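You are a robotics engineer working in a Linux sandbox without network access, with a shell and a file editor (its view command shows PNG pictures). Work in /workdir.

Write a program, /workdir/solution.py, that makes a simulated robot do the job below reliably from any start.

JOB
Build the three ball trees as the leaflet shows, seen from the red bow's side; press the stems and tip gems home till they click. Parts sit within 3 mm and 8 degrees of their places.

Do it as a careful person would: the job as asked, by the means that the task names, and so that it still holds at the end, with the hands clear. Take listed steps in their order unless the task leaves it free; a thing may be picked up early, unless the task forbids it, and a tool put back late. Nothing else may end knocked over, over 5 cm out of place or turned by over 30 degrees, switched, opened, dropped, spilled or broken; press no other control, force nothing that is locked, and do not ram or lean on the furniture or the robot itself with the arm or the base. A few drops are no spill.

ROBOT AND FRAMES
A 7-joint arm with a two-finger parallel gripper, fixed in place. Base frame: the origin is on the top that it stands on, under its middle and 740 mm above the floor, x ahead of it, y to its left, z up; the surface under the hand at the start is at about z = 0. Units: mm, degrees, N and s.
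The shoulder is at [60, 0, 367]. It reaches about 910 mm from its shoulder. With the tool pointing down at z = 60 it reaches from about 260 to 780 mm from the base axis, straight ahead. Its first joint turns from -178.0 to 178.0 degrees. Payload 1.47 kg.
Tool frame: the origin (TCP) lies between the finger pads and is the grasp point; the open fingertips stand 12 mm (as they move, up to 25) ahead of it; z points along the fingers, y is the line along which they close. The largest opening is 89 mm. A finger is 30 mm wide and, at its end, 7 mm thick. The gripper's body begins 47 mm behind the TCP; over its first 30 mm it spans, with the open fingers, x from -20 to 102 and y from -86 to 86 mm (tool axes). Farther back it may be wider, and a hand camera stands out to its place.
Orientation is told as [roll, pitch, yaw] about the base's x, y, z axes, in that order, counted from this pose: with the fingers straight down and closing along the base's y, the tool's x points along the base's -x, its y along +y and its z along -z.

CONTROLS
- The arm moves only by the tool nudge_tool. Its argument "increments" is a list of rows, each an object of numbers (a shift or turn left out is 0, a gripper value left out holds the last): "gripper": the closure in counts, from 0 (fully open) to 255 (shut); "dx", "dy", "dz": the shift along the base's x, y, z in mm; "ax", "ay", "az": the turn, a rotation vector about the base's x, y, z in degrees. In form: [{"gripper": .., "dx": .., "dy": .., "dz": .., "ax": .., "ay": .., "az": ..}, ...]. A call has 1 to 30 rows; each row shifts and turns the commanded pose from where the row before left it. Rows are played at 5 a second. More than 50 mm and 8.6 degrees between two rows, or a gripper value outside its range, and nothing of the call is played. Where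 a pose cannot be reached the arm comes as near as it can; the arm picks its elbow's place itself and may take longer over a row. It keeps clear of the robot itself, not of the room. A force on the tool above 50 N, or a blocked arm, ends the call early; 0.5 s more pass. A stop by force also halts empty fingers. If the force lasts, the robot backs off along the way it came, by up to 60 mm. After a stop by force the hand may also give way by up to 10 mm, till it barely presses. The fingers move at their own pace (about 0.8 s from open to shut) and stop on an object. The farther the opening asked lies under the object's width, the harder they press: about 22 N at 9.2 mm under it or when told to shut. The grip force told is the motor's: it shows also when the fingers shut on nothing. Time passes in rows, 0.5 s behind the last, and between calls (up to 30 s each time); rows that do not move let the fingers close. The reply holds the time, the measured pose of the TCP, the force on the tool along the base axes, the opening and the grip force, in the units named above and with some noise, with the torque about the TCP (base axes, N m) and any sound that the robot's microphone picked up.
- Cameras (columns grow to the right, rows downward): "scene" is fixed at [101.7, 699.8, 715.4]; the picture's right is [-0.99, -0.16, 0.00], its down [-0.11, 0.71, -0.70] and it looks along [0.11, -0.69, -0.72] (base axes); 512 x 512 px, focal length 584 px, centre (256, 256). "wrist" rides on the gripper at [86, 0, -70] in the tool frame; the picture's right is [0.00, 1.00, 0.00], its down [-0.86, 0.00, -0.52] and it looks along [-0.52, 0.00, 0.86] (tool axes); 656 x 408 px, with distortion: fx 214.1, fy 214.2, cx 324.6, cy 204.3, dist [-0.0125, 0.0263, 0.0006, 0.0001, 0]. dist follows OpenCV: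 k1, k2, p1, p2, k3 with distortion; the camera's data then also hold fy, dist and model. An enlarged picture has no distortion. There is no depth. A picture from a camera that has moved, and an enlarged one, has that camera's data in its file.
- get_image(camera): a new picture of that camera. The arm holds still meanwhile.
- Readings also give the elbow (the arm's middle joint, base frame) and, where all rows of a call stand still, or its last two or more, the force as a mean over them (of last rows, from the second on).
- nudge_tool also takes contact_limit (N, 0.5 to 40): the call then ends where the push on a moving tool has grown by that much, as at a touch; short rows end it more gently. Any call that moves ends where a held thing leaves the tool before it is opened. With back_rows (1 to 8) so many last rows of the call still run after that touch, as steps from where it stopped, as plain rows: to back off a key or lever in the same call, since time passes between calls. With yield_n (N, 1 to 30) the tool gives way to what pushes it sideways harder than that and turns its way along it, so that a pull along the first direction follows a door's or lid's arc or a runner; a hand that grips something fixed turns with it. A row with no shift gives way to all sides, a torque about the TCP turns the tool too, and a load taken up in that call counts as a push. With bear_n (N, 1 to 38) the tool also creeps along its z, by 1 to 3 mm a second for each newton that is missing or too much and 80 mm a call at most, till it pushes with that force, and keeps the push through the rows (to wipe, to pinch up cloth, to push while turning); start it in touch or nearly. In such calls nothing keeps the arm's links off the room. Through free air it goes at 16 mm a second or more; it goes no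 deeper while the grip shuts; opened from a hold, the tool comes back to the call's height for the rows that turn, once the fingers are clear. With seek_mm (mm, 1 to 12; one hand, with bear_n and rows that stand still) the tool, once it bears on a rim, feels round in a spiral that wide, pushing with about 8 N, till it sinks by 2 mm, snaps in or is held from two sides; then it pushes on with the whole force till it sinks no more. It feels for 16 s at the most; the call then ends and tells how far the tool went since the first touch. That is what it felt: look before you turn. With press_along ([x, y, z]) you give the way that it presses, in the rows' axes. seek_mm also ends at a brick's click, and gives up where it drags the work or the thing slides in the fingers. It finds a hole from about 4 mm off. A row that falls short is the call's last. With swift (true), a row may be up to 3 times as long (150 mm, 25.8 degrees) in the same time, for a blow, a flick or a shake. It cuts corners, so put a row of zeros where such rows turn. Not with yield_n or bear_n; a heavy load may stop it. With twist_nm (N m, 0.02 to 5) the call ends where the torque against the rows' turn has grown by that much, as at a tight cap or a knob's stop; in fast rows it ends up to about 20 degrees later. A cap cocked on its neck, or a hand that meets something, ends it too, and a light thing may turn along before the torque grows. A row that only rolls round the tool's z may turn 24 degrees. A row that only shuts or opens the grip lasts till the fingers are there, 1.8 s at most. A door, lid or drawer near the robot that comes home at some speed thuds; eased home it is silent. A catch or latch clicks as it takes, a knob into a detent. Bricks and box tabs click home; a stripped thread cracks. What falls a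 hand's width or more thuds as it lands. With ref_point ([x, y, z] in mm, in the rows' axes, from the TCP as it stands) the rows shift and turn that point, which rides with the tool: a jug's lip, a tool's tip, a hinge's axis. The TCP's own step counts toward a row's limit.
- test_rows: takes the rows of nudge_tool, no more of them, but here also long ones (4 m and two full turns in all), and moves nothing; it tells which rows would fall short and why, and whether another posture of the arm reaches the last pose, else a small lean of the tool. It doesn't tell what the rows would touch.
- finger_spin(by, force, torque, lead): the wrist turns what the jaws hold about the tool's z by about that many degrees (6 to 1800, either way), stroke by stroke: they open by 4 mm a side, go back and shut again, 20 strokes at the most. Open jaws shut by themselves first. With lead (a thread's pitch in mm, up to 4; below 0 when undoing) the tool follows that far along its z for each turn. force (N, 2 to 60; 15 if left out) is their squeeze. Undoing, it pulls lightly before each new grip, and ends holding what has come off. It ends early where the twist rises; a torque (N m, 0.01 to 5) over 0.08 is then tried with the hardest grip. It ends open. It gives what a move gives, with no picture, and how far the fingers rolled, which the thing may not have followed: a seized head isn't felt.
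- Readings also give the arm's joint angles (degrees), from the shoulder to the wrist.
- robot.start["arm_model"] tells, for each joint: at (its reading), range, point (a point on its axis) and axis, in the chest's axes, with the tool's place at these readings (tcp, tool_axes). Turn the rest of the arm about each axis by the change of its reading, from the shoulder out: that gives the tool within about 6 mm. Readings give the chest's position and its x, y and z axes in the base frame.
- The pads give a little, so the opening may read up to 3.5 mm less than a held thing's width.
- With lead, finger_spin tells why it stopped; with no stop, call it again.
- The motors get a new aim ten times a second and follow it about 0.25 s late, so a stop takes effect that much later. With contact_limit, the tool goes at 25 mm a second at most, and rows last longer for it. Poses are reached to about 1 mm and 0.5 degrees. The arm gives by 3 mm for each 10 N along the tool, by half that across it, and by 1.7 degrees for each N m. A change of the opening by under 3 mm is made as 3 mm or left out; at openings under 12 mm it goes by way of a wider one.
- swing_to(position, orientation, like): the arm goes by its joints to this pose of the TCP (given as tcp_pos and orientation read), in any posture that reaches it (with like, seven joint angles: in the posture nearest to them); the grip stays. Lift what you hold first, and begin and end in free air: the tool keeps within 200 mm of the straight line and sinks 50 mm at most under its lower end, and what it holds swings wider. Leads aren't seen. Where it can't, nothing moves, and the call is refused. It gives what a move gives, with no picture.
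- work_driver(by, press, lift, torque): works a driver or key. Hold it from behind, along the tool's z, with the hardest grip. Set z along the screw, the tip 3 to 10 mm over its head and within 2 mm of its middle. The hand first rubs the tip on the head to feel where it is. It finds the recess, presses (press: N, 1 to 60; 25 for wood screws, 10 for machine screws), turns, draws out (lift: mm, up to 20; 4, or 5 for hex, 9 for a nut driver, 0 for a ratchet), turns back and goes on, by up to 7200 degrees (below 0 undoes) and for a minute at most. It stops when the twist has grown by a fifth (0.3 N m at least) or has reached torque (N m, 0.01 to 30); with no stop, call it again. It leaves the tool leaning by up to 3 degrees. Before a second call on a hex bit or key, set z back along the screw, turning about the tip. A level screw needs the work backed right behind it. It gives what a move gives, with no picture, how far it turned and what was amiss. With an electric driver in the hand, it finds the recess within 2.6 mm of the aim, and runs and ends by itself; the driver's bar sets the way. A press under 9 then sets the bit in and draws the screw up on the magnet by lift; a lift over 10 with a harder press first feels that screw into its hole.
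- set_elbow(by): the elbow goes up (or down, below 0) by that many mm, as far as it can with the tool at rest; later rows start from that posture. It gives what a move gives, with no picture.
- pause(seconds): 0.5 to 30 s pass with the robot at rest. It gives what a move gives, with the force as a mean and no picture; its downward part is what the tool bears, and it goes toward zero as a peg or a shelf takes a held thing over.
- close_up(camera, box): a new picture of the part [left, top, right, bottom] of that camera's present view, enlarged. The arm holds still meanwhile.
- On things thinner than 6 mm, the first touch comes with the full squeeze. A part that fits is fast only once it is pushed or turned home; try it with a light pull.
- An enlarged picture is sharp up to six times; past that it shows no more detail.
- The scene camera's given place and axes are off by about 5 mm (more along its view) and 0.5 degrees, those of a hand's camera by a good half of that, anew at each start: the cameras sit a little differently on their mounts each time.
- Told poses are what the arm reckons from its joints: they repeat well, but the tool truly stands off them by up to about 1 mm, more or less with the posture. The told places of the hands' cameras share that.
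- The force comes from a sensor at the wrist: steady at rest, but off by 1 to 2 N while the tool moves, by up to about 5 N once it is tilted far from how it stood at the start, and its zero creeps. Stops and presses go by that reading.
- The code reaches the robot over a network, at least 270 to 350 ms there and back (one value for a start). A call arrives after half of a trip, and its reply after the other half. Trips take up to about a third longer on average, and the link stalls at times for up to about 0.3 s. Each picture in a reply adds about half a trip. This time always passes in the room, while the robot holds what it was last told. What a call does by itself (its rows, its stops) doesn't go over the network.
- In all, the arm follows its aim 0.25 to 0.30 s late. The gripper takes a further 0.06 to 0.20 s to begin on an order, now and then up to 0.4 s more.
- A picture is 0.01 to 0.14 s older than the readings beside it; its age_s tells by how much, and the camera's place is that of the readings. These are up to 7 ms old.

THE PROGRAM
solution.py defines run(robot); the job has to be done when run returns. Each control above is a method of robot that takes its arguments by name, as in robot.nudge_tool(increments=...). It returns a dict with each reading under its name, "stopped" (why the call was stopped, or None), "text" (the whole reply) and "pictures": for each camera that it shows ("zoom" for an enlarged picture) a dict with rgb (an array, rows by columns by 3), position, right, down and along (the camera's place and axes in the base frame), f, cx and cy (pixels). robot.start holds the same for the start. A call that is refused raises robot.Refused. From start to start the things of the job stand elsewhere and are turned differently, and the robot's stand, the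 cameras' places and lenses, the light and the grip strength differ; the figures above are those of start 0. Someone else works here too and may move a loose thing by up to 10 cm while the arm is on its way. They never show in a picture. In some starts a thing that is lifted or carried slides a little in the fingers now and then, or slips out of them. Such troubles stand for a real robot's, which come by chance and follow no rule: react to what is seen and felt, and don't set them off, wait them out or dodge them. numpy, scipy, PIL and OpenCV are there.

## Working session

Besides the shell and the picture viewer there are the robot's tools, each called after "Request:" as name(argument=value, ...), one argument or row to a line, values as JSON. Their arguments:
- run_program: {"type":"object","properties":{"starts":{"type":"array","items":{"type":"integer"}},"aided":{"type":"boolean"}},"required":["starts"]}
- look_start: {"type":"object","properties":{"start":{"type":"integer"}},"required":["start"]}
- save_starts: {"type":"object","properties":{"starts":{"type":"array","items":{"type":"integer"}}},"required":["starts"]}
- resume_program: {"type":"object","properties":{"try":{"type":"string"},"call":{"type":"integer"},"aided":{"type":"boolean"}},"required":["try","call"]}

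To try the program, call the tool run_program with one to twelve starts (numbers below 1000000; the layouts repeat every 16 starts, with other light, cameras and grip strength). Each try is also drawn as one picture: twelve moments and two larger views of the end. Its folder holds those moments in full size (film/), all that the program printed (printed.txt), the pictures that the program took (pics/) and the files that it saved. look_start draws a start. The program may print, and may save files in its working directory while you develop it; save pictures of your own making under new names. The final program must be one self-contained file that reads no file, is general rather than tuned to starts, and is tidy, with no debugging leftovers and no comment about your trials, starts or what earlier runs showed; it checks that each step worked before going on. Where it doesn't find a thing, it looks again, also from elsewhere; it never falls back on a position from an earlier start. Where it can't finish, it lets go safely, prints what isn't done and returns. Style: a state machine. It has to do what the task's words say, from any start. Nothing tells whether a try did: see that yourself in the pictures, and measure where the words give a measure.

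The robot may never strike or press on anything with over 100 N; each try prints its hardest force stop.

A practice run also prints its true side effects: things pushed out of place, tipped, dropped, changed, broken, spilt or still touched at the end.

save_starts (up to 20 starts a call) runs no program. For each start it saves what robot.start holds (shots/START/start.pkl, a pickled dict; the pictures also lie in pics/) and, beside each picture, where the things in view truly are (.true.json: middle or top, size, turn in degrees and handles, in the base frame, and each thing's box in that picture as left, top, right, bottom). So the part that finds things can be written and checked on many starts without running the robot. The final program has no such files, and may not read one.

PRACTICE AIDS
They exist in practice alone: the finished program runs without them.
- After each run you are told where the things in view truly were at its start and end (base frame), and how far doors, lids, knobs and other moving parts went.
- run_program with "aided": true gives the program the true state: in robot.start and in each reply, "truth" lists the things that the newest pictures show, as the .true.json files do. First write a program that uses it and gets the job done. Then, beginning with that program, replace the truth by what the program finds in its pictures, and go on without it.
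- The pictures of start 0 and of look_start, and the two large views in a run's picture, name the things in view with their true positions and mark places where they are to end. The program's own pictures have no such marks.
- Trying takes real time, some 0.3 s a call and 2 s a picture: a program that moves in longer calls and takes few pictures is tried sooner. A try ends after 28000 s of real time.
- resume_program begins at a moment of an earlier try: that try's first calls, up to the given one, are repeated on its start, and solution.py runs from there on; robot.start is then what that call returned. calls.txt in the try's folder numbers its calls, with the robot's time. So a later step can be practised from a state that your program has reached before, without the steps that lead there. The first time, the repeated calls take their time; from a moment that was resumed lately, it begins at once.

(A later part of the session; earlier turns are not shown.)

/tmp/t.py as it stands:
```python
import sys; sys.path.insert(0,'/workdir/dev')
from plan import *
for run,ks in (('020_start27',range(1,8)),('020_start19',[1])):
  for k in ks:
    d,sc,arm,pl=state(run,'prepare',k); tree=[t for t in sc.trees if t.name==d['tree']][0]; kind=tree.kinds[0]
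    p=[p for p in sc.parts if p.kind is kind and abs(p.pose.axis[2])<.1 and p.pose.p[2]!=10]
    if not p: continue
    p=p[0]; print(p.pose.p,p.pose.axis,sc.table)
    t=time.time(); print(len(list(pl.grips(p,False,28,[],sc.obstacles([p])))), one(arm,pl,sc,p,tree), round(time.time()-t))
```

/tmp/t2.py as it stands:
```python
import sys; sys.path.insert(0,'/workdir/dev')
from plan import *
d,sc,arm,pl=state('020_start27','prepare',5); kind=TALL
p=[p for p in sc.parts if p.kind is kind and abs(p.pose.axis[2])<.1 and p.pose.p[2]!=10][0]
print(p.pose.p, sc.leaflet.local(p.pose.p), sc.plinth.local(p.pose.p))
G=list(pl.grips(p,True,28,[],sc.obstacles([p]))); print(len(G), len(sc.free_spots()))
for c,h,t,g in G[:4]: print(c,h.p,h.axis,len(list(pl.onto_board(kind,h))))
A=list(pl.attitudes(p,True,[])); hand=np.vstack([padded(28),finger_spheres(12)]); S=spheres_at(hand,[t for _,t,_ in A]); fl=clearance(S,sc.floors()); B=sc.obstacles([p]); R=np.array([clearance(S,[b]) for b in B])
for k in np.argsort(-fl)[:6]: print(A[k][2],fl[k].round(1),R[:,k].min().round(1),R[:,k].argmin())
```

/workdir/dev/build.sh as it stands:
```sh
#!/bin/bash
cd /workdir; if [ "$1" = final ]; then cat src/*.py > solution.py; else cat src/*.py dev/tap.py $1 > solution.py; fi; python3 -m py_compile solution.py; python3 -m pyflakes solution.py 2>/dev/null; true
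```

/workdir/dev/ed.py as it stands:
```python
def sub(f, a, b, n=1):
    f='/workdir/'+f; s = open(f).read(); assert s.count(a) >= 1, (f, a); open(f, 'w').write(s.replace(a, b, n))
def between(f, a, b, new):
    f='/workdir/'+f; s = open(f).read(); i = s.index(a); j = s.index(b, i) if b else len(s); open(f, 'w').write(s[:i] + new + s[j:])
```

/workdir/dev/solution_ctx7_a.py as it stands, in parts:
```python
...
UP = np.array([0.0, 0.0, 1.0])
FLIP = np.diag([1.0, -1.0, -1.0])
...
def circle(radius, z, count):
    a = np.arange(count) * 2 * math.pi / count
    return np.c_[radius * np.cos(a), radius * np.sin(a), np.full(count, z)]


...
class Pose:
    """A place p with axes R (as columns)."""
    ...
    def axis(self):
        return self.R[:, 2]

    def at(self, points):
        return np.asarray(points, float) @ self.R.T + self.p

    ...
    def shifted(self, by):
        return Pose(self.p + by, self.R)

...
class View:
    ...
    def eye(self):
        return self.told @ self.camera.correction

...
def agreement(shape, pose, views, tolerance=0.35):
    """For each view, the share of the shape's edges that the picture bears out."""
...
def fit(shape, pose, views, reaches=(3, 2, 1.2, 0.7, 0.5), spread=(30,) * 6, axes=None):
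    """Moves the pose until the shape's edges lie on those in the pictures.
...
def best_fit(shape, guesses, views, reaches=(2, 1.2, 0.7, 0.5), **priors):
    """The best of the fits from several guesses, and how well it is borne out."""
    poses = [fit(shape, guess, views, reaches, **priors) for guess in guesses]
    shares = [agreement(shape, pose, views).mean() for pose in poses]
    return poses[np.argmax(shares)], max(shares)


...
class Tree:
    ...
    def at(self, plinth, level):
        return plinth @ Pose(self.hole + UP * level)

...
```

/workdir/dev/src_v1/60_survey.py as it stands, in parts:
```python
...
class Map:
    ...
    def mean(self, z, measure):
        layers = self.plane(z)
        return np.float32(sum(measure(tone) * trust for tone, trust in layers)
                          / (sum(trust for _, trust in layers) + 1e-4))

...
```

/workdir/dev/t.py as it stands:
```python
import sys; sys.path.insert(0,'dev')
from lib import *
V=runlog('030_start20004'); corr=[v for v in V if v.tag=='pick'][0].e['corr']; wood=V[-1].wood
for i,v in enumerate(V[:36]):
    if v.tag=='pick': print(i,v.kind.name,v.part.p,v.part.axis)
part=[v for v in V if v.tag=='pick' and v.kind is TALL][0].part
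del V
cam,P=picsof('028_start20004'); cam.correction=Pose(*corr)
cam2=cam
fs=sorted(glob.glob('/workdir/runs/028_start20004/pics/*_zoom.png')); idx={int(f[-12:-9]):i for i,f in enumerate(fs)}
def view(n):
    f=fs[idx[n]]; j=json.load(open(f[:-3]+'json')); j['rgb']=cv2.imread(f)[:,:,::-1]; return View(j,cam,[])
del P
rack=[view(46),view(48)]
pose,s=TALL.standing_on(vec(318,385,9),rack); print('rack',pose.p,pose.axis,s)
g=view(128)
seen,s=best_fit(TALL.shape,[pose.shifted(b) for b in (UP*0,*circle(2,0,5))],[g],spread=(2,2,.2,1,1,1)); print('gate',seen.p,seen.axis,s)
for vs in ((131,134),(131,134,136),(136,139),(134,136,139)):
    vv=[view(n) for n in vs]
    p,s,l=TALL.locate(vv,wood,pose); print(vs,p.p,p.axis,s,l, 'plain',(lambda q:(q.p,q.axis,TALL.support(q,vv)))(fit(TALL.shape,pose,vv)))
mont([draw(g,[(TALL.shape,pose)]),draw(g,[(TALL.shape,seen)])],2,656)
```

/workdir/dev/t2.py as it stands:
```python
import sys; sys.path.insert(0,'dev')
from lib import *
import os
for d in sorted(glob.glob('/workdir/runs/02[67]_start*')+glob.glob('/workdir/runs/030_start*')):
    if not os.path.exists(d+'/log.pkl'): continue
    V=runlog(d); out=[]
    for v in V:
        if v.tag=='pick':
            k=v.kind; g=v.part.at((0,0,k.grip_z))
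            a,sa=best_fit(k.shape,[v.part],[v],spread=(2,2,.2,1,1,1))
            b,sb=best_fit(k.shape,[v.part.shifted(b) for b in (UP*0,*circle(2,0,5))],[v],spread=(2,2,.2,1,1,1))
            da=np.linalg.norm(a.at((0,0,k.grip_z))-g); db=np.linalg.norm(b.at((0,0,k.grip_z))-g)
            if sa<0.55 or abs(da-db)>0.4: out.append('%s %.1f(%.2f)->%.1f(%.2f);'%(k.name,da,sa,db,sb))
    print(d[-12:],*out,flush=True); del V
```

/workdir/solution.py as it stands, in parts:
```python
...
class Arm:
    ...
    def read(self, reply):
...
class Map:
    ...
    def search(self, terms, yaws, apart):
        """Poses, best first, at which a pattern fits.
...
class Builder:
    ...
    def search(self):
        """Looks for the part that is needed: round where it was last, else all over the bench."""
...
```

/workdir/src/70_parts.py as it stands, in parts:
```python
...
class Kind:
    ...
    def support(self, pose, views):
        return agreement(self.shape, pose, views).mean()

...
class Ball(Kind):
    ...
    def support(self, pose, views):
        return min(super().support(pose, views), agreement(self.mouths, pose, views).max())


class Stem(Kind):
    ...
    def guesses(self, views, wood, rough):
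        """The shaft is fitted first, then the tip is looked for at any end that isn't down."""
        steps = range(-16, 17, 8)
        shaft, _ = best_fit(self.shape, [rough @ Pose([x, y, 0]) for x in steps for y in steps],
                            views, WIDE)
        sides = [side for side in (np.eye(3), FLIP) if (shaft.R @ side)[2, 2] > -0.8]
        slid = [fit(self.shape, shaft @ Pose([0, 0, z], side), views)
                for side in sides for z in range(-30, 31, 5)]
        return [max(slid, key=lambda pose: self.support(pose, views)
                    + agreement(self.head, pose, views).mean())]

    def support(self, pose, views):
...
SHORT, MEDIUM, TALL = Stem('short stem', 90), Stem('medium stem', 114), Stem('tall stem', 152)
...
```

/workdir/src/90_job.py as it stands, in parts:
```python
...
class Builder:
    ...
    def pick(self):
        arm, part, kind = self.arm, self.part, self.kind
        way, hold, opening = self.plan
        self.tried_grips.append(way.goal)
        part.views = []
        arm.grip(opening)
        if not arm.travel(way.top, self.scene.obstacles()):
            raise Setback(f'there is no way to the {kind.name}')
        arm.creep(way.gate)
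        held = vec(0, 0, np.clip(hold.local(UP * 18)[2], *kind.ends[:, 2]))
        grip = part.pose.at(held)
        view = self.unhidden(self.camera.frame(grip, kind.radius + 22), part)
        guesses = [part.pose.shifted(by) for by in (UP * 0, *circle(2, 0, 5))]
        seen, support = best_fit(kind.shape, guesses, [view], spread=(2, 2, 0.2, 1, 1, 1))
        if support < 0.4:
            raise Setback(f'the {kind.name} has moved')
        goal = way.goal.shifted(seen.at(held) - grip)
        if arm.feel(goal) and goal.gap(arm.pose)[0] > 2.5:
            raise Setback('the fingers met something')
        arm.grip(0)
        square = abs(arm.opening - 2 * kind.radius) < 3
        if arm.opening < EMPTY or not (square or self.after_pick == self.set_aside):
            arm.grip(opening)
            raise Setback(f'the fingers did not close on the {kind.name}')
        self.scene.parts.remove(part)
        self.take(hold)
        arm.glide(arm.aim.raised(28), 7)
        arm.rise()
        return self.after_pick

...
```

```bash
cd /workdir && python3 - <<'EOF'
import sys; sys.path.insert(0,'dev')
from ed import *
sub('src/70_parts.py','''        sides = [side for side in (np.eye(3), FLIP) if (shaft.R @ side)[2, 2] > -0.8]
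        slid = [fit(self.shape, shaft @ Pose([0, 0, z], side), views)
                for side in sides for z in range(-30, 31, 5)]
        return [max(slid, key=lambda pose: self.support(pose, views)
                    + agreement(self.head, pose, views).mean())]
''','''        slid = [shaft @ Pose([0, 0, z], side) for side in (np.eye(3), FLIP)
                for z in range(-30, 31, 5)]
        poses = [fit(self.shape, pose, views) for pose in (rough, *slid) if pose.axis[2] > -0.8]
        return [max(poses, key=lambda pose: self.support(pose, views)
                    + agreement(self.head, pose, views).mean())]
''')
EOF
cat >> dev/t.py <<'EOF'
for r in ((2,1.2,.7,.5),(3,2,1.2,.7,.5),(4,3,2,1.2,.7,.5)):
  for sh in (UP*0,*circle(1,0,4)):
    seen,s=best_fit(TALL.shape,[pose.shifted(sh)],[g],r,spread=(2,2,.2,1,1,1)); print(r[0],seen.at((0,0,54)),round(s,2),end=' | ')
  print()
EOF
timeout 300 python3 dev/t.py | tail -8
sed -i 's/b,sb=best_fit(k.shape,\[v.part.shifted(b) for b in (UP\*0,\*circle(2,0,5))\],\[v\],/b,sb=best_fit(k.shape,[v.part],[v],(3,2,1.2,.7,.5),/' dev/t2.py; timeout 500 python3 dev/t2.py; grep -n "WIDE\b.*=\|^LEVEL" src/*.py
```

```text
gate [319.06 382.64  84.82] [ 0.01 -0.    1.  ] 0.6623169527454927
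(131, 134) [319.39 383.3   85.35] [-0. -0.  1.] 0.6060720252585443 0.6060720252585443 plain (array([319.39, 383.47,  85.31]), array([-0.  , -0.01,  1.  ]), np.float64(0.6033364318656533))
(131, 134, 136) [319.39 383.62  84.72] [-0.  0.  1.] 0.6217303691783166 0.6217303691783166 plain (array([319.4 , 383.62,  84.7 ]), array([-0.,  0.,  1.]), np.float64(0.6203775346039093))
(136, 139) [319.2 383.7  84.8] [ 0. -0.  1.] 0.6827815207554684 0.6827815207554684 plain (array([318.79, 383.78,  84.79]), array([ 0.01, -0.  ,  1.  ]), np.float64(0.6855823094127687))
(134, 136, 139) [319.33 383.68  84.79] [-0.  0.  1.] 0.7005925479960101 0.7005925479960101 plain (array([319.29, 383.67,  84.78]), array([-0.,  0.,  1.]), np.float64(0.7023231018864516))
2 [319.14 383.05 138.82] 0.45 | 2 [319.76 382.99 138.82] 0.66 | 2 [318.69 385.87 138.81] 0.11 | 2 [318.54 384.79 138.81] 0.14 | 2 [319.5  382.62 138.82] 0.66 | 
3 [319.62 382.8  138.82] 0.66 | 3 [319.78 383.02 138.82] 0.67 | 3 [319.3  383.28 138.82] 0.44 | 3 [319.1  382.93 138.82] 0.45 | 3 [319.49 382.61 138.82] 0.66 | 
4 [319.7  382.91 138.82] 0.66 | 4 [319.78 383.03 138.82] 0.67 | 4 [319.82 383.07 138.82] 0.67 | 4 [319.52 382.65 138.82] 0.66 | 4 [319.5  382.62 138.82] 0.66 | 
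6_start10013
6_start11009
6_start12014
26_start6009 tall stem 0.2(0.75)->0.7(0.75); silver ball 0.7(0.19)->1.1(0.20);
26_start8021 spacer bead 0.0(0.05)->0.1(0.05);
26_start9003
7_start13008
7_start14003
7_start15007 silver ball 0.1(0.09)->0.8(0.09);
7_start16012
0_start20004
0_start30002
src/60_survey.py:129:LEVEL = (12, 12, 0.01, 0.01, 0.01, 4)
src/60_survey.py:130:WIDE = (9, 6, 4, 2.5, 1.5)
```

```bash
cd /workdir && python3 - <<'EOF'
import sys; sys.path.insert(0,'dev')
from ed import *
sub('src/90_job.py','''        guesses = [part.pose.shifted(by) for by in (UP * 0, *circle(2, 0, 5))]
        seen, support = best_fit(kind.shape, guesses, [view], spread=(2, 2, 0.2, 1, 1, 1))
''','''        seen, support = best_fit(kind.shape, [part.pose], [view], (4, 3, 2, 1.2, 0.7, 0.5),
                                 spread=(2, 2, 0.2, 1, 1, 1))
''')
EOF
sed -i 's/\[v\],(3,2,1.2/[v],(4,3,2,1.2/; s/02\[67\]_start/02[2367]_start/' dev/t2.py; timeout 560 python3 dev/t2.py 2>&1 | cut -c1-260
```

```text
22_start1600
22_start1606 spacer bead 0.0(0.01)->0.2(0.01);
22_start1611
22_start1612 white ball 0.2(0.05)->0.9(0.06);
22_start1615 silver ball 0.6(0.11)->1.5(0.11);
2_start70001
2_start70005 tall stem 0.1(0.70)->0.6(0.69); trunk sleeve 0.1(0.03)->0.1(0.03);
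/023_start35
/023_start40 short stem 1.2(0.42)->1.8(0.68);
/023_start41 teal gem 0.1(0.08)->0.3(0.08);
/023_start45 pink gem 0.1(0.10)->0.7(0.10);
/023_start50
/023_start62
6_start10013
6_start11009
6_start12014
26_start6009 tall stem 0.2(0.75)->0.7(0.75); silver ball 0.7(0.19)->1.3(0.20);
26_start8021 tall stem 0.1(0.63)->1.1(0.62); spacer bead 0.0(0.05)->0.1(0.05);
26_start9003
7_start13008
7_start14003
7_start15007 silver ball 0.1(0.09)->0.9(0.09);
7_start16012
0_start20004
0_start30002
```

```bash
cd /workdir; cat src/00_head.py src/20_robot.py src/30_arm.py
```

```text
"""Builds the three ball trees of the leaflet on their plinth."""

import collections
import copy
import functools
import heapq
import itertools
import math

import cv2
import numpy as np
from scipy import ndimage
from scipy.optimize import least_squares
from scipy.spatial.transform import Rotation

# --------------------------------------------------------------------------
# The robot's body
# --------------------------------------------------------------------------

WIDEST = 88.8
TABLE = box_in(Pose([0, 0, 0]), (-3000, -3000, -100), (3000, 3000, 0))
STAND = [box_in(Pose([0, 0, 0]), (-135, -140, 62), (143, 220, 101)),
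         box_in(Pose([0, 0, 0]), (-40, -10, 0), (40, 90, 62), 70),
         box_in(Pose([-93, 172, 0]), (0, 0, 100), (0, 0, 1200), 40)]
COLUMN = box_in(Pose([60, 0, 0]), (0, 0, 100), (0, 0, 367), 65)


def finger_reach(opening):
    """How far the fingertips stand ahead of the TCP at this opening."""
    return 25 - 0.88 * (55 - math.sqrt(55 ** 2 - (opening / 2 - 7) ** 2))


def finger_spheres(opening):
    tip, inner = finger_reach(opening), opening / 2
    one = [(x, inner + 3.5, tip - back, 3.5)
           for x in (-12, -4, 4, 12) for back in (3, 11, 19, 28, 37)]
    one += [(x, inner + y, tip, 0) for x in (-15, 15) for y in (0, 7)]
    one += [(x, inner + 8, tip - back, 5.5) for x in (-4, 4) for back in (15, 25, 35)]
    one += [(0, inner + 13, tip - 46, 12), (0, 42 + 0.36 * opening, -42 - 0.25 * opening, 12),
            (0, 27 + 0.45 * opening, -32 - 0.15 * opening, 11)]
    one = np.array(one)
    return np.vstack([one, one * (1, -1, 1, 1)])


def finger_blocks(tool, opening):
    """The fingers as they stand in a camera's way."""
    tip, inner = finger_reach(opening), opening / 2
    sizes = [(30, 7, 42, 0), (22, 14, 70, 8)]
    return [Block(tool @ Pose([0, side * (inner + y / 2), tip - back - z / 2]),
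                  (x / 2, y / 2, z / 2), 0.6) for x, y, z, back in sizes for side in (1, -1)]


def hand_spheres(opening):
    """The gripper and its camera, as spheres in the tool frame."""
    body = [(x, y, -58, 12) for x in (-13, 13) for y in (-41, -20, 0, 20, 41)]
    body += [(0, y, z, 34) for y in (-20, 20) for z in (-85, -120)]
    body += [(97, 0, -81, 22), (75, 0, -100, 10), (55, 0, -115, 10)]
    body += [(-48, y, z, 17) for y in (-12, 12) for z in (-92, -115, -138)]
    return np.vstack([finger_spheres(opening), body])


class Chain:
    """The arm's kinematics, for many postures at a time."""

    LIMB_RADII = np.array([62, 62, 58, 52, 52, 55, 50, 50, 45.0])

    def __init__(self, start):
        model = start['arm_model']
        self.at = np.array(model['at'])
        self.low, self.high = np.array(model['range']).T
        self.points = np.array(model['point'] + [model['tcp']]) + start['chest position']
        self.axes = unit(np.array(model['axis']))
        self.tool = Rotation.from_matrix(np.array(model['tool_axes']).T).as_matrix()
        self.shoulder, elbow, wrist, tcp = self.points[[0, 3, 5, 7]]
        self.span = np.linalg.norm(elbow - self.shoulder) + np.linalg.norm(wrist - elbow)
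        self.wrist = (wrist - tcp) @ self.tool

    def overreach(self, tool):
        """How far the outstretched arm falls short of a pose, at the least."""
        x, y, z = tool.local(self.shoulder)
        aside = math.hypot(x, y) - math.hypot(*self.wrist[:2])
        return math.hypot(aside, z - self.wrist[2]) - self.span

    def forward(self, q):
        """Joint points with the TCP last (n, 8, 3), joint axes, and the tool's axes."""
        R = np.broadcast_to(np.eye(3), (len(q), 3, 3))
        points, axes = [np.broadcast_to(self.points[0], (len(q), 3))], []
        for i, axis in enumerate(self.axes):
            axes.append(R @ axis)
            R = R @ turn(np.outer(q[:, i] - self.at[i], axis))
            points.append(points[-1] + R @ (self.points[i + 1] - self.points[i]))
        return np.stack(points, 1), np.stack(axes, 1), R @ self.tool

    def spheres(self, q, hand):
        """The arm's limbs and the given hand spheres in these postures."""
        points, axes, R = self.forward(q)
        shoulder, elbow, wrist, flange, tcp = (points[:, i] for i in (0, 3, 5, 6, 7))
        forearm, along = axes[:, 4], R[:, :, 2]
        limbs = np.stack([(shoulder + elbow) / 2, elbow, wrist - 260 * forearm,
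                          wrist - 170 * forearm, wrist - 80 * forearm, wrist,
                          flange - 100 * along, flange - 50 * along, flange], 1)
        centres = np.concatenate([limbs, hand[:, :3] @ R.transpose(0, 2, 1) + tcp[:, None]], 1)
        radii = np.broadcast_to(np.r_[self.LIMB_RADII, hand[:, 3]], centres.shape[:2])
        return np.concatenate([centres, radii[..., None]], 2)

    def room(self, q):
        """Degrees left to the nearest end of a joint."""
        return np.minimum(q - self.low, self.high - q).min(axis=-1)

    def awkwardness(self, q):
        """Small for an elbow-up posture far from the joints' ends."""
        room = np.minimum(q - self.low, self.high - q)
        tight = (np.maximum(0, 1 - room / 30) ** 2).sum(axis=-1)
        return (3 * tight + (q[..., 2] / 70) ** 2 + (q[..., 4] / 130) ** 2
                + (q[..., 6] / 300) ** 2)

    def solve(self, poses, q, rounds=8, relax=False):
        """Postures near q that reach the poses, and which of them got there."""
        p, R = np.array([x.p for x in poses]), np.array([x.R for x in poses])
        q = np.array(q, float)
        for k in range(rounds + 1):
            points, axes, tool = self.forward(q)
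            spin = Rotation.from_matrix(R @ tool.transpose(0, 2, 1)).as_rotvec()
            miss = np.c_[(p - points[:, 7]) / 300, spin]
            if k == rounds:
                return q, np.abs(miss).max(axis=1) < 0.003
            J = np.concatenate([np.cross(axes, points[:, 7:] - points[:, :7]) / 300, axes], 2)
            Jt = J.transpose(0, 2, 1)
            inverse = J @ np.linalg.inv(Jt @ J + 0.002 * np.eye(6))
            step = np.degrees(inverse @ miss[..., None])[..., 0]
            if relax and k < rounds - 5:
                nudged = q[:, None] + 0.1 * np.eye(7)
                slope = (self.awkwardness(nudged) - self.awkwardness(q)[:, None]) / 0.1
                wish = np.clip(-500 * slope, -10, 10)[..., None]
                step += (wish - inverse @ (Jt @ wish))[..., 0]
            step /= np.maximum(1, np.abs(step).max(axis=1, keepdims=True) / 25)
            q = np.clip(q + step, self.low + 1, self.high - 1)

    def postures(self, poses, flipped=True):
        """Postures from several first guesses: (index of the pose, posture) pairs."""
        if not poses:
            return np.zeros(0, int), np.zeros((0, 7))
        wrists = [(0, 60), (70, 60), (-70, 60), (150, 10), (-150, 10)][:5 if flipped else 3]
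        goals = [x for x in poses for _ in wrists]
        q = np.array([[heading(x.p - self.shoulder), 10, 0, 120, *wrist, 0]
                      for x in poses for wrist in wrists], float)
        left = self.forward(q)[2].transpose(0, 2, 1) @ np.array([x.R for x in goals])
        q[:, 6] = np.degrees(np.arctan2(left[:, 1, 0] - left[:, 0, 1],
                                        left[:, 0, 0] + left[:, 1, 1]))
        q, reached = self.solve(goals, q, 28, relax=True)
        reached &= (self.room(q) > 4) & (q[:, 3] > 32)
        return np.repeat(np.arange(len(poses)), len(wrists))[reached], q[reached]

    def follow(self, q, start, end):
        """The postures along a straight move, or None where it leaves the reach."""
        distance, angle = start.gap(end)
        steps = 1 + int(max(distance / 25, angle / 8))
        path = [q]
        for k in range(1, steps + 1):
            moved, reached = self.solve([start.toward(end, k / steps)], [path[-1]], 4)
            if not reached[0] or self.room(moved[0]) < 3 or moved[0, 3] < 30 \
                    or np.abs(moved[0] - path[-1]).max() > 20:
                return None
            path.append(moved[0])


# --------------------------------------------------------------------------
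# Moving
# --------------------------------------------------------------------------

CRUISE = 200.0
EMPTY = 4.0


class Setback(Exception):
    """A step did not go as planned; the state machine decides what follows."""


class Arm:
    """Moves the arm and keeps its latest readings."""

    def __init__(self, robot):
        self.robot = robot
        self.chain = Chain(robot.start)
        self.load = np.zeros((0, 4))
        self.clicked = self.popped = False
        self.read(robot.start)
        self.aim = self.pose

    def read(self, reply):
        axes = Rotation.from_euler('xyz', reply['orientation'], degrees=True).as_matrix()
        self.pose = Pose(reply['tcp_pos'], axes @ TOOL_DOWN)
        self.q = np.array(reply['joint angles'])
        self.opening = reply['opening']
        self.force = np.array(reply['force'])
        self.stopped = reply['stopped']
        heard = str(reply.get('heard'))
        self.popped |= 'pop' in heard
        self.clicked = 'pop' not in heard and (self.clicked or 'snap' in heard or 'click' in heard)

    def hand(self):
        return np.vstack([hand_spheres(self.opening), self.load])

    def grip(self, opening):
        counts = round(255 * (1 - min(opening, WIDEST) / WIDEST))
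        self.read(self.robot.nudge_tool(increments=[{'gripper': counts}]))

    def nudge(self, steps, **options):
        rows = [dict(zip(('dx', 'dy', 'dz', 'ax', 'ay', 'az'), step.tolist())) for step in steps]
        self.read(self.robot.nudge_tool(increments=rows, **options))
        if len(self.load) and self.opening < EMPTY:
            raise Setback('the part has left the fingers')

    def command(self, goal, step=40.0, **options):
        """Sends the aim straight to the goal; False if the move was stopped."""
        start = self.aim
        distance, angle = start.gap(goal)
        count = 1 + int(max(distance / step, angle / 7))
        if count > 30:
            return (self.command(start.toward(goal, 0.5), step, **options)
                    and self.command(goal, step, **options))
        change = np.r_[goal.p - start.p, turn_vector(goal.R @ start.R.T)] / count
        self.nudge([change] * count, **options)
        self.aim = goal
        if self.stopped and distance > 0.1:
            share = (self.pose.p - start.p) @ (goal.p - start.p) / distance ** 2
            self.aim = start.toward(goal, share)
        return not self.stopped

    def glide(self, goal, step=40.0, **options):
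        """Moves straight through free air."""
        for _ in range(2):
            if not self.command(goal, step, **options):
                raise Setback(f'a move was stopped: {self.stopped}')
            off, askew = goal.gap(self.pose)
            if off < 2 and askew < 1.2:
                return
            self.aim = self.pose
        if off > 5 or askew > 3:
            raise Setback('a move fell short')

    def creep(self, goal):
        """Moves straight through air that ought to be free, ready to stop at a touch."""
        self.glide(goal, contact_limit=8)

    def feel(self, goal, step=5.0):
        """Moves slowly toward something; True if it was touched on the way."""
        return not self.command(goal, step, contact_limit=5)

    def rub(self, radius, sink=1.2):
        """Circles lightly on what the load has touched, so that it slips off an edge."""
        ring = circle(radius, -sink, 6)
        self.nudge(np.diff(np.vstack([UP * 0, ring, ring[0], UP * -sink]), axis=0))
        self.aim = self.aim.raised(-sink)

    def cruise_pose(self, pose, hand):
        """The pose, raised until the hand is above everything on the table."""
        spheres = placed(hand, pose)
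        return pose.raised(max(0, CRUISE + 8 - (spheres[:, 2] - spheres[:, 3]).min()))

    def pose_of(self, q):
        points, _, R = self.chain.forward(q[None])
        return Pose(points[0, 7], R[0])

    def free(self, path, hand, blocks, margin):
        """Whether postures keep clear of the blocks and of the robot's own column."""
        spheres = self.chain.spheres(path, hand)
        return (clearance(spheres, blocks + STAND).min() > margin
                and clearance(spheres[:, 5:], [COLUMN]).min() > 5)

    def can_swing(self, q_from, q_to, blocks, margin):
        count = 2 + int(np.abs(q_to - q_from).max() / 5)
        path = np.linspace(q_from, q_to, count)
        hand = self.hand()
        spheres = self.chain.spheres(path, hand)
        if (spheres[:, 9:, 2] - spheres[:, 9:, 3]).min() < CRUISE - 12 \
                or (spheres[:, :9, 2] - spheres[:, :9, 3]).min() < CRUISE - 40:
            return False
        first, last = clearance(spheres[[0, -1]], blocks + STAND) - 3
        return self.free(path, hand, blocks, min(margin, first, max(last, 1)))

    def stopovers(self, goal):
        """Postures that may serve on the way to a goal posture."""
        postures, facings = [], []
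        for q in (self.q, goal):
            pose = self.pose_of(q)
            out = (pose.p - self.chain.shoulder) * (1, 1, 0)
            facings.append(heading(out))
            for shift in (UP * 70, UP * 150, UP * 70 - unit(out) * 90, UP * 70 + unit(out) * 90):
                path = self.chain.follow(q, pose, pose.shifted(shift))
                postures += [] if path is None else [path[-1]]
        for share in (0, 0.33, 0.67, 1):
            between = self.q + (goal - self.q) * share
            facing = facings[0] + (facings[1] - facings[0]) * share
            postures += [vec(facing, -20, 0, 122, 0, 78, between[6]),
                         vec(facing, -42, 0, 148, 0, 74, between[6]),
                         vec(facing, -20, 0, 112, *between[4:]),
                         vec(facing, -45, 0, 125, *between[4:]),
                         between * (1, 0, 1, 0, 1, 1, 1) + (0, 0, 0, 115, 0, 0, 0)]
        return postures

    def route(self, goal, blocks):
        """The postures to swing through to a goal posture, or None."""
        if self.can_swing(self.q, goal, blocks, 20):
            return [goal]
        nodes = [self.q, goal] + self.stopovers(goal)
        for margin in (20, 6):
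            ways, done = [(0.0, 0.0, [0])], set()
            while ways:
                _, cost, way = heapq.heappop(ways)
                here = nodes[way[-1]]
                if way[-1] in done or (len(way) > 1 and not self.can_swing(
                        nodes[way[-2]], here, blocks, margin)):
                    continue
                if way[-1] == 1:
                    return [nodes[k] for k in way[1:]]
                done.add(way[-1])
                for k, q in enumerate(nodes):
                    so_far = cost + 40 + np.abs(q - here).max()
                    heapq.heappush(ways, (so_far + np.abs(goal - q).max(), so_far, way + [k]))
        return None

    def swing(self, q, splits=3):
        pose = self.pose_of(q)
        try:
            self.read(self.robot.swing_to(position=pose.p.tolist(), like=q.tolist(),
                                          orientation=roll_pitch_yaw(pose.R @ TOOL_DOWN)))
        except self.robot.Refused:
            return splits > 0 and self.swing((self.q + q) / 2, splits - 1) \
                and self.swing(q, splits - 1)
        arrived = not self.stopped and pose.gap(self.pose)[0] < 3
        self.aim = pose if arrived else self.pose
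        if self.stopped:
            raise Setback(f'a swing was stopped: {self.stopped}')
        return arrived

    def rise(self):
        """Goes straight up to the cruising height."""
        goal = self.cruise_pose(self.aim, self.hand())
        if goal.p[2] > self.aim.p[2] + 5:
            self.glide(goal)

    def travel(self, q, blocks):
        """Swings to a posture at cruising height; False if there is no way."""
        self.rise()
        way = self.route(q, blocks)
        return way is not None and all(self.swing(posture) for posture in way)

    def effort(self, q):
        """A cost for going to postures."""
        far = np.abs(q - self.q) * vec(1, 1, 1, 1, 0.7, 0.7, 0.4)
        return self.chain.awkwardness(q) + far.max(axis=-1) / 100
```

```bash
cd /workdir && dev/build.sh final; cat src/*.py | awk 'length>100'; python3 - <<'EOF'
import ast,re,collections
s=open('/workdir/solution.py').read(); t=ast.parse(s)
names=set()
for n in ast.walk(t):
    if isinstance(n,(ast.FunctionDef,ast.ClassDef)): names.add(n.name)
for n in t.body:
    if isinstance(n,ast.Assign):
        for x in ast.walk(n.targets[0]):
            if isinstance(x,ast.Name): names.add(x.id)
for n in ast.walk(t):
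    if isinstance(n,ast.Attribute) and isinstance(n.ctx,ast.Store): names.add(n.attr)
print('used once:',[n for n in names if len(re.findall(r'\b'+n+r'\b',s))<2])
for m in 'collections copy functools heapq itertools math cv2 ndimage least_squares Rotation'.split(): print(m,len(re.findall(r'\b'+m+r'\b',s)),end='; ')
print(); print([l.strip() for l in s.split('\n') if re.search(r'trial|debug|TODO|\bruns?\b|starts?\b.*(#|""")|(#|""").*\bstarts?\b',l)])
EOF
grep -n "print(" solution.py
```

```text
used once: ['__matmul__']
collections 3; copy 4; functools 2; heapq 3; itertools 12; math 25; cv2 14; ndimage 3; least_squares 3; Rotation 8; 
['def run(self):', 'def run(robot):', 'Builder(robot).run()']
1897:                print(f'{state.__name__}: {trouble}')
2351:            print(f'{tree.name} tree:', '; '.join(faults) or 'done')
```

Request:
run_program(
  starts=[40008,40009,40011,40014,40004,40006],
)

```text
start 40008: the program ran to its end; ended at 857 s after 464 calls; force stops 0; side effects: none; picture: runs/031_start40008/film.png
truly, at the start (base frame, mm): tree plinth middle [253.0, 165.0, 23.0], turned -97.0 degrees; trunk sleeve middle [12.0, 456.0, 12.0], turned 19.0 degrees; drilled white ball middle [247.0, -72.0, 19.0], turned 92.0 degrees; trunk sleeve middle [287.0, 522.0, 20.0], turned 88.0 degrees; drilled silver ball middle [183.0, -203.0, 32.0], turned -54.0 degrees; spacer bead middle [365.0, -249.0, 15.0], turned -173.0 degrees; drilled white ball middle [333.0, -53.0, 19.0], turned 82.0 degrees; trunk sleeve middle [326.0, 445.0, 20.0], turned 97.0 degrees; drilled silver ball middle [262.0, -281.0, 32.0], turned 34.0 degrees; spacer bead middle [326.0, -207.0, 15.0], turned 128.0 degrees; short stem middle [183.0, 485.0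, 53.0], turned -90.0 degrees; tip gem middle [145.0, 606.0, 21.0], turned 88.0 degrees; tall stem middle [268.0, 485.0, 84.0], turned -90.0 degrees; tip gem middle [307.0, 582.0, 21.0], turned -10.0 degrees; medium stem middle [353.0, 485.0, 65.0], turned -90.0 degrees; tip gem middle [372.0, 626.0, 21.0], turned -73.0 degrees
truly, at the end (base frame, mm): tree plinth middle [254.0, 165.0, 23.0], turned -97.0 degrees; trunk sleeve middle [256.0, 164.0, 54.0], turned -35.0 degrees; drilled white ball middle [256.0, 164.0, 146.0], turned 139.0 degrees; trunk sleeve middle [248.0, 83.0, 54.0], turned 29.0 degrees; drilled silver ball middle [256.0, 165.0, 90.0], turned 41.0 degrees; spacer bead middle [257.0, 164.0, 121.0], turned -110.0 degrees; drilled white ball middle [265.0, 246.0, 85.0], turned 166.0 degrees; trunk sleeve middle [266.0, 245.0, 54.0], turned 58.0 degrees; drilled silver ball middle [247.0, 83.0, 90.0], turned 135.0 degrees; spacer bead middle [247.0, 83.0, 121.0], turned -166.0 degrees; tip gem middle [266.0, 246.0, 117.0], turned 61.0 degrees; tip gem middle [256.0, 164.0, 179.0], turned -44.0 degrees; tip gem middle [247.0, 83.0, 142.0], turned 155.0 degrees; leaflet middle [491.0, 198.0, 133.0], turned -90.0 degrees; ball board middle [268.0, -225.0, 18.0], turned -85.0 degrees
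left tree: done
middle tree: done
right tree: done

start 40009: the program ran to its end; ended at 1045 s after 566 calls; force stops 0; side effects: none; picture: runs/031_start40009/film.png
truly, at the start (base frame, mm): tree plinth middle [278.0, 131.0, 23.0], turned 119.0 degrees; trunk sleeve middle [107.0, 449.0, 12.0], turned -91.0 degrees; drilled white ball middle [247.0, -225.0, 27.0], turned 86.0 degrees; trunk sleeve middle [159.0, 589.0, 20.0], turned -45.0 degrees; drilled silver ball middle [179.0, -198.0, 32.0], turned -83.0 degrees; spacer bead middle [250.0, -160.0, 15.0], turned 91.0 degrees; drilled white ball middle [167.0, -308.0, 27.0], turned 5.0 degrees; trunk sleeve middle [214.0, 400.0, 20.0], turned -63.0 degrees; drilled silver ball middle [298.0, -333.0, 32.0], turned -71.0 degrees; spacer bead middle [324.0, -241.0, 15.0], turned -4.0 degrees; short stem middle [183.0, 435.0, 53.0], turned -90.0 degrees; tip gem middle [120.0, 506.0, 14.0], turned 97.0 degrees; tall stem middle [268.0, 435.0, 84.0], turned -90.0 degrees; tip gem middle [200.0, 543.0, 21.0], turned -5.0 degrees; medium stem middle [353.0, 435.0, 65.0], turned -90.0 degrees; tip gem middle [274.0, 580.0, 21.0], turned -173.0 degrees
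truly, at the end (base frame, mm): tree plinth middle [278.0, 131.0, 23.0], turned 119.0 degrees; trunk sleeve middle [275.0, 130.0, 54.0], turned -122.0 degrees; drilled white ball middle [275.0, 129.0, 146.0], turned -154.0 degrees; trunk sleeve middle [314.0, 58.0, 54.0], turned -106.0 degrees; drilled silver ball middle [276.0, 129.0, 90.0], turned -4.0 degrees; spacer bead middle [236.0, 201.0, 121.0], turned 172.0 degrees; drilled white ball middle [314.0, 58.0, 85.0], turned 128.0 degrees; trunk sleeve middle [236.0, 201.0, 54.0], turned 84.0 degrees; drilled silver ball middle [236.0, 201.0, 90.0], turned 35.0 degrees; spacer bead middle [275.0, 130.0, 121.0], turned 62.0 degrees; tip gem middle [315.0, 58.0, 117.0], turned -76.0 degrees; tip gem middle [275.0, 130.0, 179.0], turned -61.0 degrees; tip gem middle [236.0, 201.0, 142.0], turned 170.0 degrees; leaflet middle [509.0, 141.0, 133.0], turned -92.0 degrees; stem board middle [268.0, 490.0, 18.0], turned -90.0 degrees
carry: a swing was stopped: the held thing left the tool; the commanded pose is now the measured one
pick: the trunk sleeve has moved
inspect: no trunk sleeve is to be made out where one was seen
left tree: done
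middle tree: done
right tree: done

start 40011: the program ran to its end; ended at 978 s after 518 calls; force stops 0; side effects: none; picture: runs/031_start40011/film.png
truly, at the start (base frame, mm): tree plinth middle [331.0, -99.0, 23.0], turned 10.0 degrees; trunk sleeve middle [557.0, 269.0, 20.0], turned 109.0 degrees; drilled white ball middle [183.0, -278.0, 27.0], turned -129.0 degrees; trunk sleeve middle [646.0, 312.0, 20.0], turned 15.0 degrees; drilled silver ball middle [117.0, -224.0, 32.0], turned -129.0 degrees; spacer bead middle [205.0, -351.0, 15.0], turned 54.0 degrees; drilled white ball middle [25.0, -298.0, 27.0], turned -147.0 degrees; trunk sleeve middle [678.0, 175.0, 20.0], turned 65.0 degrees; drilled silver ball middle [115.0, -375.0, 32.0], turned -148.0 degrees; spacer bead middle [249.0, -298.0, 15.0], turned -171.0 degrees; short stem middle [543.0, 213.0, 53.0], turned -135.0 degrees; tip gem middle [508.0, 360.0, 13.0], turned 35.0 degrees; tall stem middle [603.0, 153.0, 84.0], turned -135.0 degrees; tip gem middle [686.0, 287.0, 21.0], turned 139.0 degrees; medium stem middle [663.0, 93.0, 65.0], turned -135.0 degrees; tip gem middle [466.0, 178.0, 11.0], turned 123.0 degrees
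truly, at the end (base frame, mm): tree plinth middle [331.0, -99.0, 23.0], turned 10.0 degrees; trunk sleeve middle [250.0, -109.0, 54.0], turned -12.0 degrees; drilled white ball middle [249.0, -110.0, 85.0], turned -120.0 degrees; trunk sleeve middle [331.0, -97.0, 54.0], turned 102.0 degrees; drilled silver ball middle [412.0, -82.0, 90.0], turned -178.0 degrees; spacer bead middle [330.0, -96.0, 121.0], turned 97.0 degrees; drilled white ball middle [330.0, -96.0, 146.0], turned -18.0 degrees; trunk sleeve middle [411.0, -83.0, 54.0], turned 38.0 degrees; drilled silver ball middle [331.0, -96.0, 90.0], turned -52.0 degrees; spacer bead middle [412.0, -83.0, 121.0], turned -130.0 degrees; tip gem middle [250.0, -110.0, 117.0], turned -120.0 degrees; tip gem middle [330.0, -96.0, 179.0], turned 98.0 degrees; tip gem middle [411.0, -83.0, 142.0], turned 151.0 degrees; leaflet middle [572.0, -228.0, 133.0], turned -130.0 degrees; stem board middle [642.0, 192.0, 18.0], turned -135.0 degrees
pick: the silver ball has moved
inspect: no silver ball is to be made out where one was seen
left tree: done
middle tree: done
right tree: done

start 40014: the program ran to its end; ended at 893 s after 482 calls; force stops 0; side effects: none; picture: runs/031_start40014/film.png
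truly, at the start (base frame, mm): tree plinth middle [312.0, 149.0, 23.0], turned 128.0 degrees; trunk sleeve middle [74.0, 553.0, 12.0], turned -13.0 degrees; drilled white ball middle [412.0, -258.0, 27.0], turned 28.0 degrees; trunk sleeve middle [408.0, 619.0, 12.0], turned -177.0 degrees; drilled silver ball middle [238.0, -163.0, 32.0], turned -88.0 degrees; spacer bead middle [344.0, -259.0, 15.0], turned -25.0 degrees; drilled white ball middle [197.0, -286.0, 27.0], turned -60.0 degrees; trunk sleeve middle [347.0, 604.0, 16.0], turned -84.0 degrees; drilled silver ball middle [303.0, -420.0, 24.0], turned -123.0 degrees; spacer bead middle [379.0, -139.0, 15.0], turned 176.0 degrees; short stem middle [233.0, 435.0, 53.0], turned -90.0 degrees; tip gem middle [204.0, 532.0, 21.0], turned 141.0 degrees; tall stem middle [318.0, 435.0, 84.0], turned -90.0 degrees; tip gem middle [244.0, 393.0, 21.0], turned 96.0 degrees; medium stem middle [403.0, 435.0, 65.0], turned -90.0 degrees; tip gem middle [368.0, 512.0, 21.0], turned 121.0 degrees
truly, at the end (base frame, mm): tree plinth middle [312.0, 149.0, 23.0], turned 128.0 degrees; trunk sleeve middle [309.0, 148.0, 54.0], turned -66.0 degrees; drilled white ball middle [360.0, 82.0, 85.0], turned 64.0 degrees; trunk sleeve middle [359.0, 82.0, 54.0], turned -9.0 degrees; drilled silver ball middle [310.0, 148.0, 90.0], turned 22.0 degrees; spacer bead middle [310.0, 147.0, 121.0], turned 43.0 degrees; drilled white ball middle [309.0, 147.0, 146.0], turned 42.0 degrees; trunk sleeve middle [260.0, 212.0, 54.0], turned 135.0 degrees; drilled silver ball middle [260.0, 212.0, 90.0], turned -7.0 degrees; spacer bead middle [260.0, 212.0, 121.0], turned -119.0 degrees; short stem middle [360.0, 82.0, 67.0],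 turned -146.0 degrees; tip gem middle [360.0, 82.0, 117.0], turned 72.0 degrees; tall stem middle [309.0, 147.0, 98.0], turned -112.0 degrees; tip gem middle [309.0, 147.0, 179.0], turned 52.0 degrees; tip gem middle [259.0, 212.0, 142.0], turned 103.0 degrees; stem board middle [318.0, 490.0, 18.0], turned -90.0 degrees
left tree: done
middle tree: done
right tree: done

start 40004: the program ran to its end; ended at 859 s after 471 calls; force stops 0; side effects: none; picture: runs/031_start40004/film.png
truly, at the start (base frame, mm): tree plinth middle [292.0, 93.0, 23.0], turned -59.0 degrees; trunk sleeve middle [202.0, 465.0, 20.0], turned -90.0 degrees; drilled white ball middle [186.0, -446.0, 19.0], turned -15.0 degrees; trunk sleeve middle [391.0, 342.0, 20.0], turned 146.0 degrees; drilled silver ball middle [302.0, -282.0, 32.0], turned 1.0 degrees; spacer bead middle [360.0, -225.0, 15.0], turned 123.0 degrees; drilled white ball middle [353.0, -491.0, 21.0], turned 56.0 degrees; trunk sleeve middle [417.0, 430.0, 20.0], turned -136.0 degrees; drilled silver ball middle [264.0, -358.0, 32.0], turned -109.0 degrees; spacer bead middle [304.0, -175.0, 12.0], turned -72.0 degrees; short stem middle [233.0, 385.0, 53.0], turned -90.0 degrees; tip gem middle [92.0, 512.0, 13.0], turned 68.0 degrees; tall stem middle [318.0, 385.0, 84.0], turned -90.0 degrees; tip gem middle [263.0, 444.0, 21.0], turned 177.0 degrees; medium stem middle [403.0, 385.0, 65.0], turned -90.0 degrees; tip gem middle [359.0, 431.0, 21.0], turned -23.0 degrees
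truly, at the end (base frame, mm): tree plinth middle [292.0, 93.0, 23.0], turned -59.0 degrees; trunk sleeve middle [295.0, 95.0, 54.0], turned -173.0 degrees; drilled white ball middle [294.0, 94.0, 146.0], turned 71.0 degrees; trunk sleeve middle [252.0, 164.0, 54.0], turned 101.0 degrees; drilled silver ball middle [294.0, 94.0, 90.0], turned 71.0 degrees; spacer bead middle [294.0, 94.0, 121.0], turned 174.0 degrees; drilled white ball middle [251.0, 164.0, 85.0], turned -147.0 degrees; trunk sleeve middle [337.0, 24.0, 54.0], turned 106.0 degrees; drilled silver ball middle [337.0, 25.0, 90.0], turned -56.0 degrees; spacer bead middle [337.0, 25.0, 121.0], turned 10.0 degrees; tip gem middle [252.0, 165.0, 117.0], turned 28.0 degrees; tip gem middle [294.0, 95.0, 179.0], turned 142.0 degrees; tip gem middle [337.0, 25.0, 142.0], turned -123.0 degrees; leaflet middle [574.0, 92.0, 133.0], turned -93.0 degrees; stem board middle [318.0, 440.0, 18.0], turned -90.0 degrees
left tree: done
middle tree: done
right tree: done

start 40006: the program ran to its end; ended at 957 s after 511 calls; force stops 0; side effects: none; picture: runs/031_start40006/film.png
truly, at the start (base frame, mm): tree plinth middle [306.0, 233.0, 23.0], turned -90.0 degrees; trunk sleeve middle [86.0, 495.0, 12.0], turned -39.0 degrees; drilled white ball middle [350.0, -81.0, 27.0], turned 134.0 degrees; trunk sleeve middle [262.0, 449.0, 20.0], turned 77.0 degrees; drilled silver ball middle [242.0, -95.0, 32.0], turned -95.0 degrees; spacer bead middle [352.0, -174.0, 15.0], turned -179.0 degrees; drilled white ball middle [420.0, -259.0, 27.0], turned -29.0 degrees; trunk sleeve middle [318.0, 444.0, 20.0], turned -85.0 degrees; drilled silver ball middle [272.0, -206.0, 32.0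], turned -152.0 degrees; spacer bead middle [349.0, -249.0, 15.0], turned 125.0 degrees; short stem middle [233.0, 485.0, 53.0], turned -90.0 degrees; tip gem middle [67.0, 627.0, 13.0], turned -50.0 degrees; tall stem middle [318.0, 485.0, 84.0], turned -90.0 degrees; tip gem middle [300.0, 676.0, 11.0], turned 70.0 degrees; medium stem middle [403.0, 485.0, 65.0], turned -90.0 degrees; tip gem middle [207.0, 655.0, 13.0], turned -142.0 degrees
truly, at the end (base frame, mm): tree plinth middle [306.0, 233.0, 23.0], turned -90.0 degrees; trunk sleeve middle [310.0, 315.0, 54.0], turned -81.0 degrees; drilled white ball middle [310.0, 233.0, 146.0], turned 164.0 degrees; trunk sleeve middle [309.0, 151.0, 54.0], turned -163.0 degrees; drilled silver ball middle [308.0, 151.0, 90.0], turned -59.0 degrees; spacer bead middle [309.0, 151.0, 121.0], turned -146.0 degrees; drilled white ball middle [309.0, 315.0, 85.0], turned 19.0 degrees; trunk sleeve middle [309.0, 233.0, 54.0], turned -119.0 degrees; drilled silver ball middle [310.0, 233.0, 90.0], turned -86.0 degrees; spacer bead middle [310.0, 233.0, 121.0], turned -150.0 degrees; tip gem middle [310.0, 315.0, 117.0], turned -78.0 degrees; tall stem middle [309.0, 233.0, 98.0], turned -97.0 degrees; tip gem middle [309.0, 233.0, 179.0], turned 76.0 degrees; tip gem middle [309.0, 151.0, 142.0], turned 158.0 degrees; leaflet middle [539.0, 195.0, 133.0], turned -87.0 degrees; ball board middle [322.0, -162.0, 18.0], turned -95.0 degrees
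left tree: done
middle tree: done
right tree: done
```

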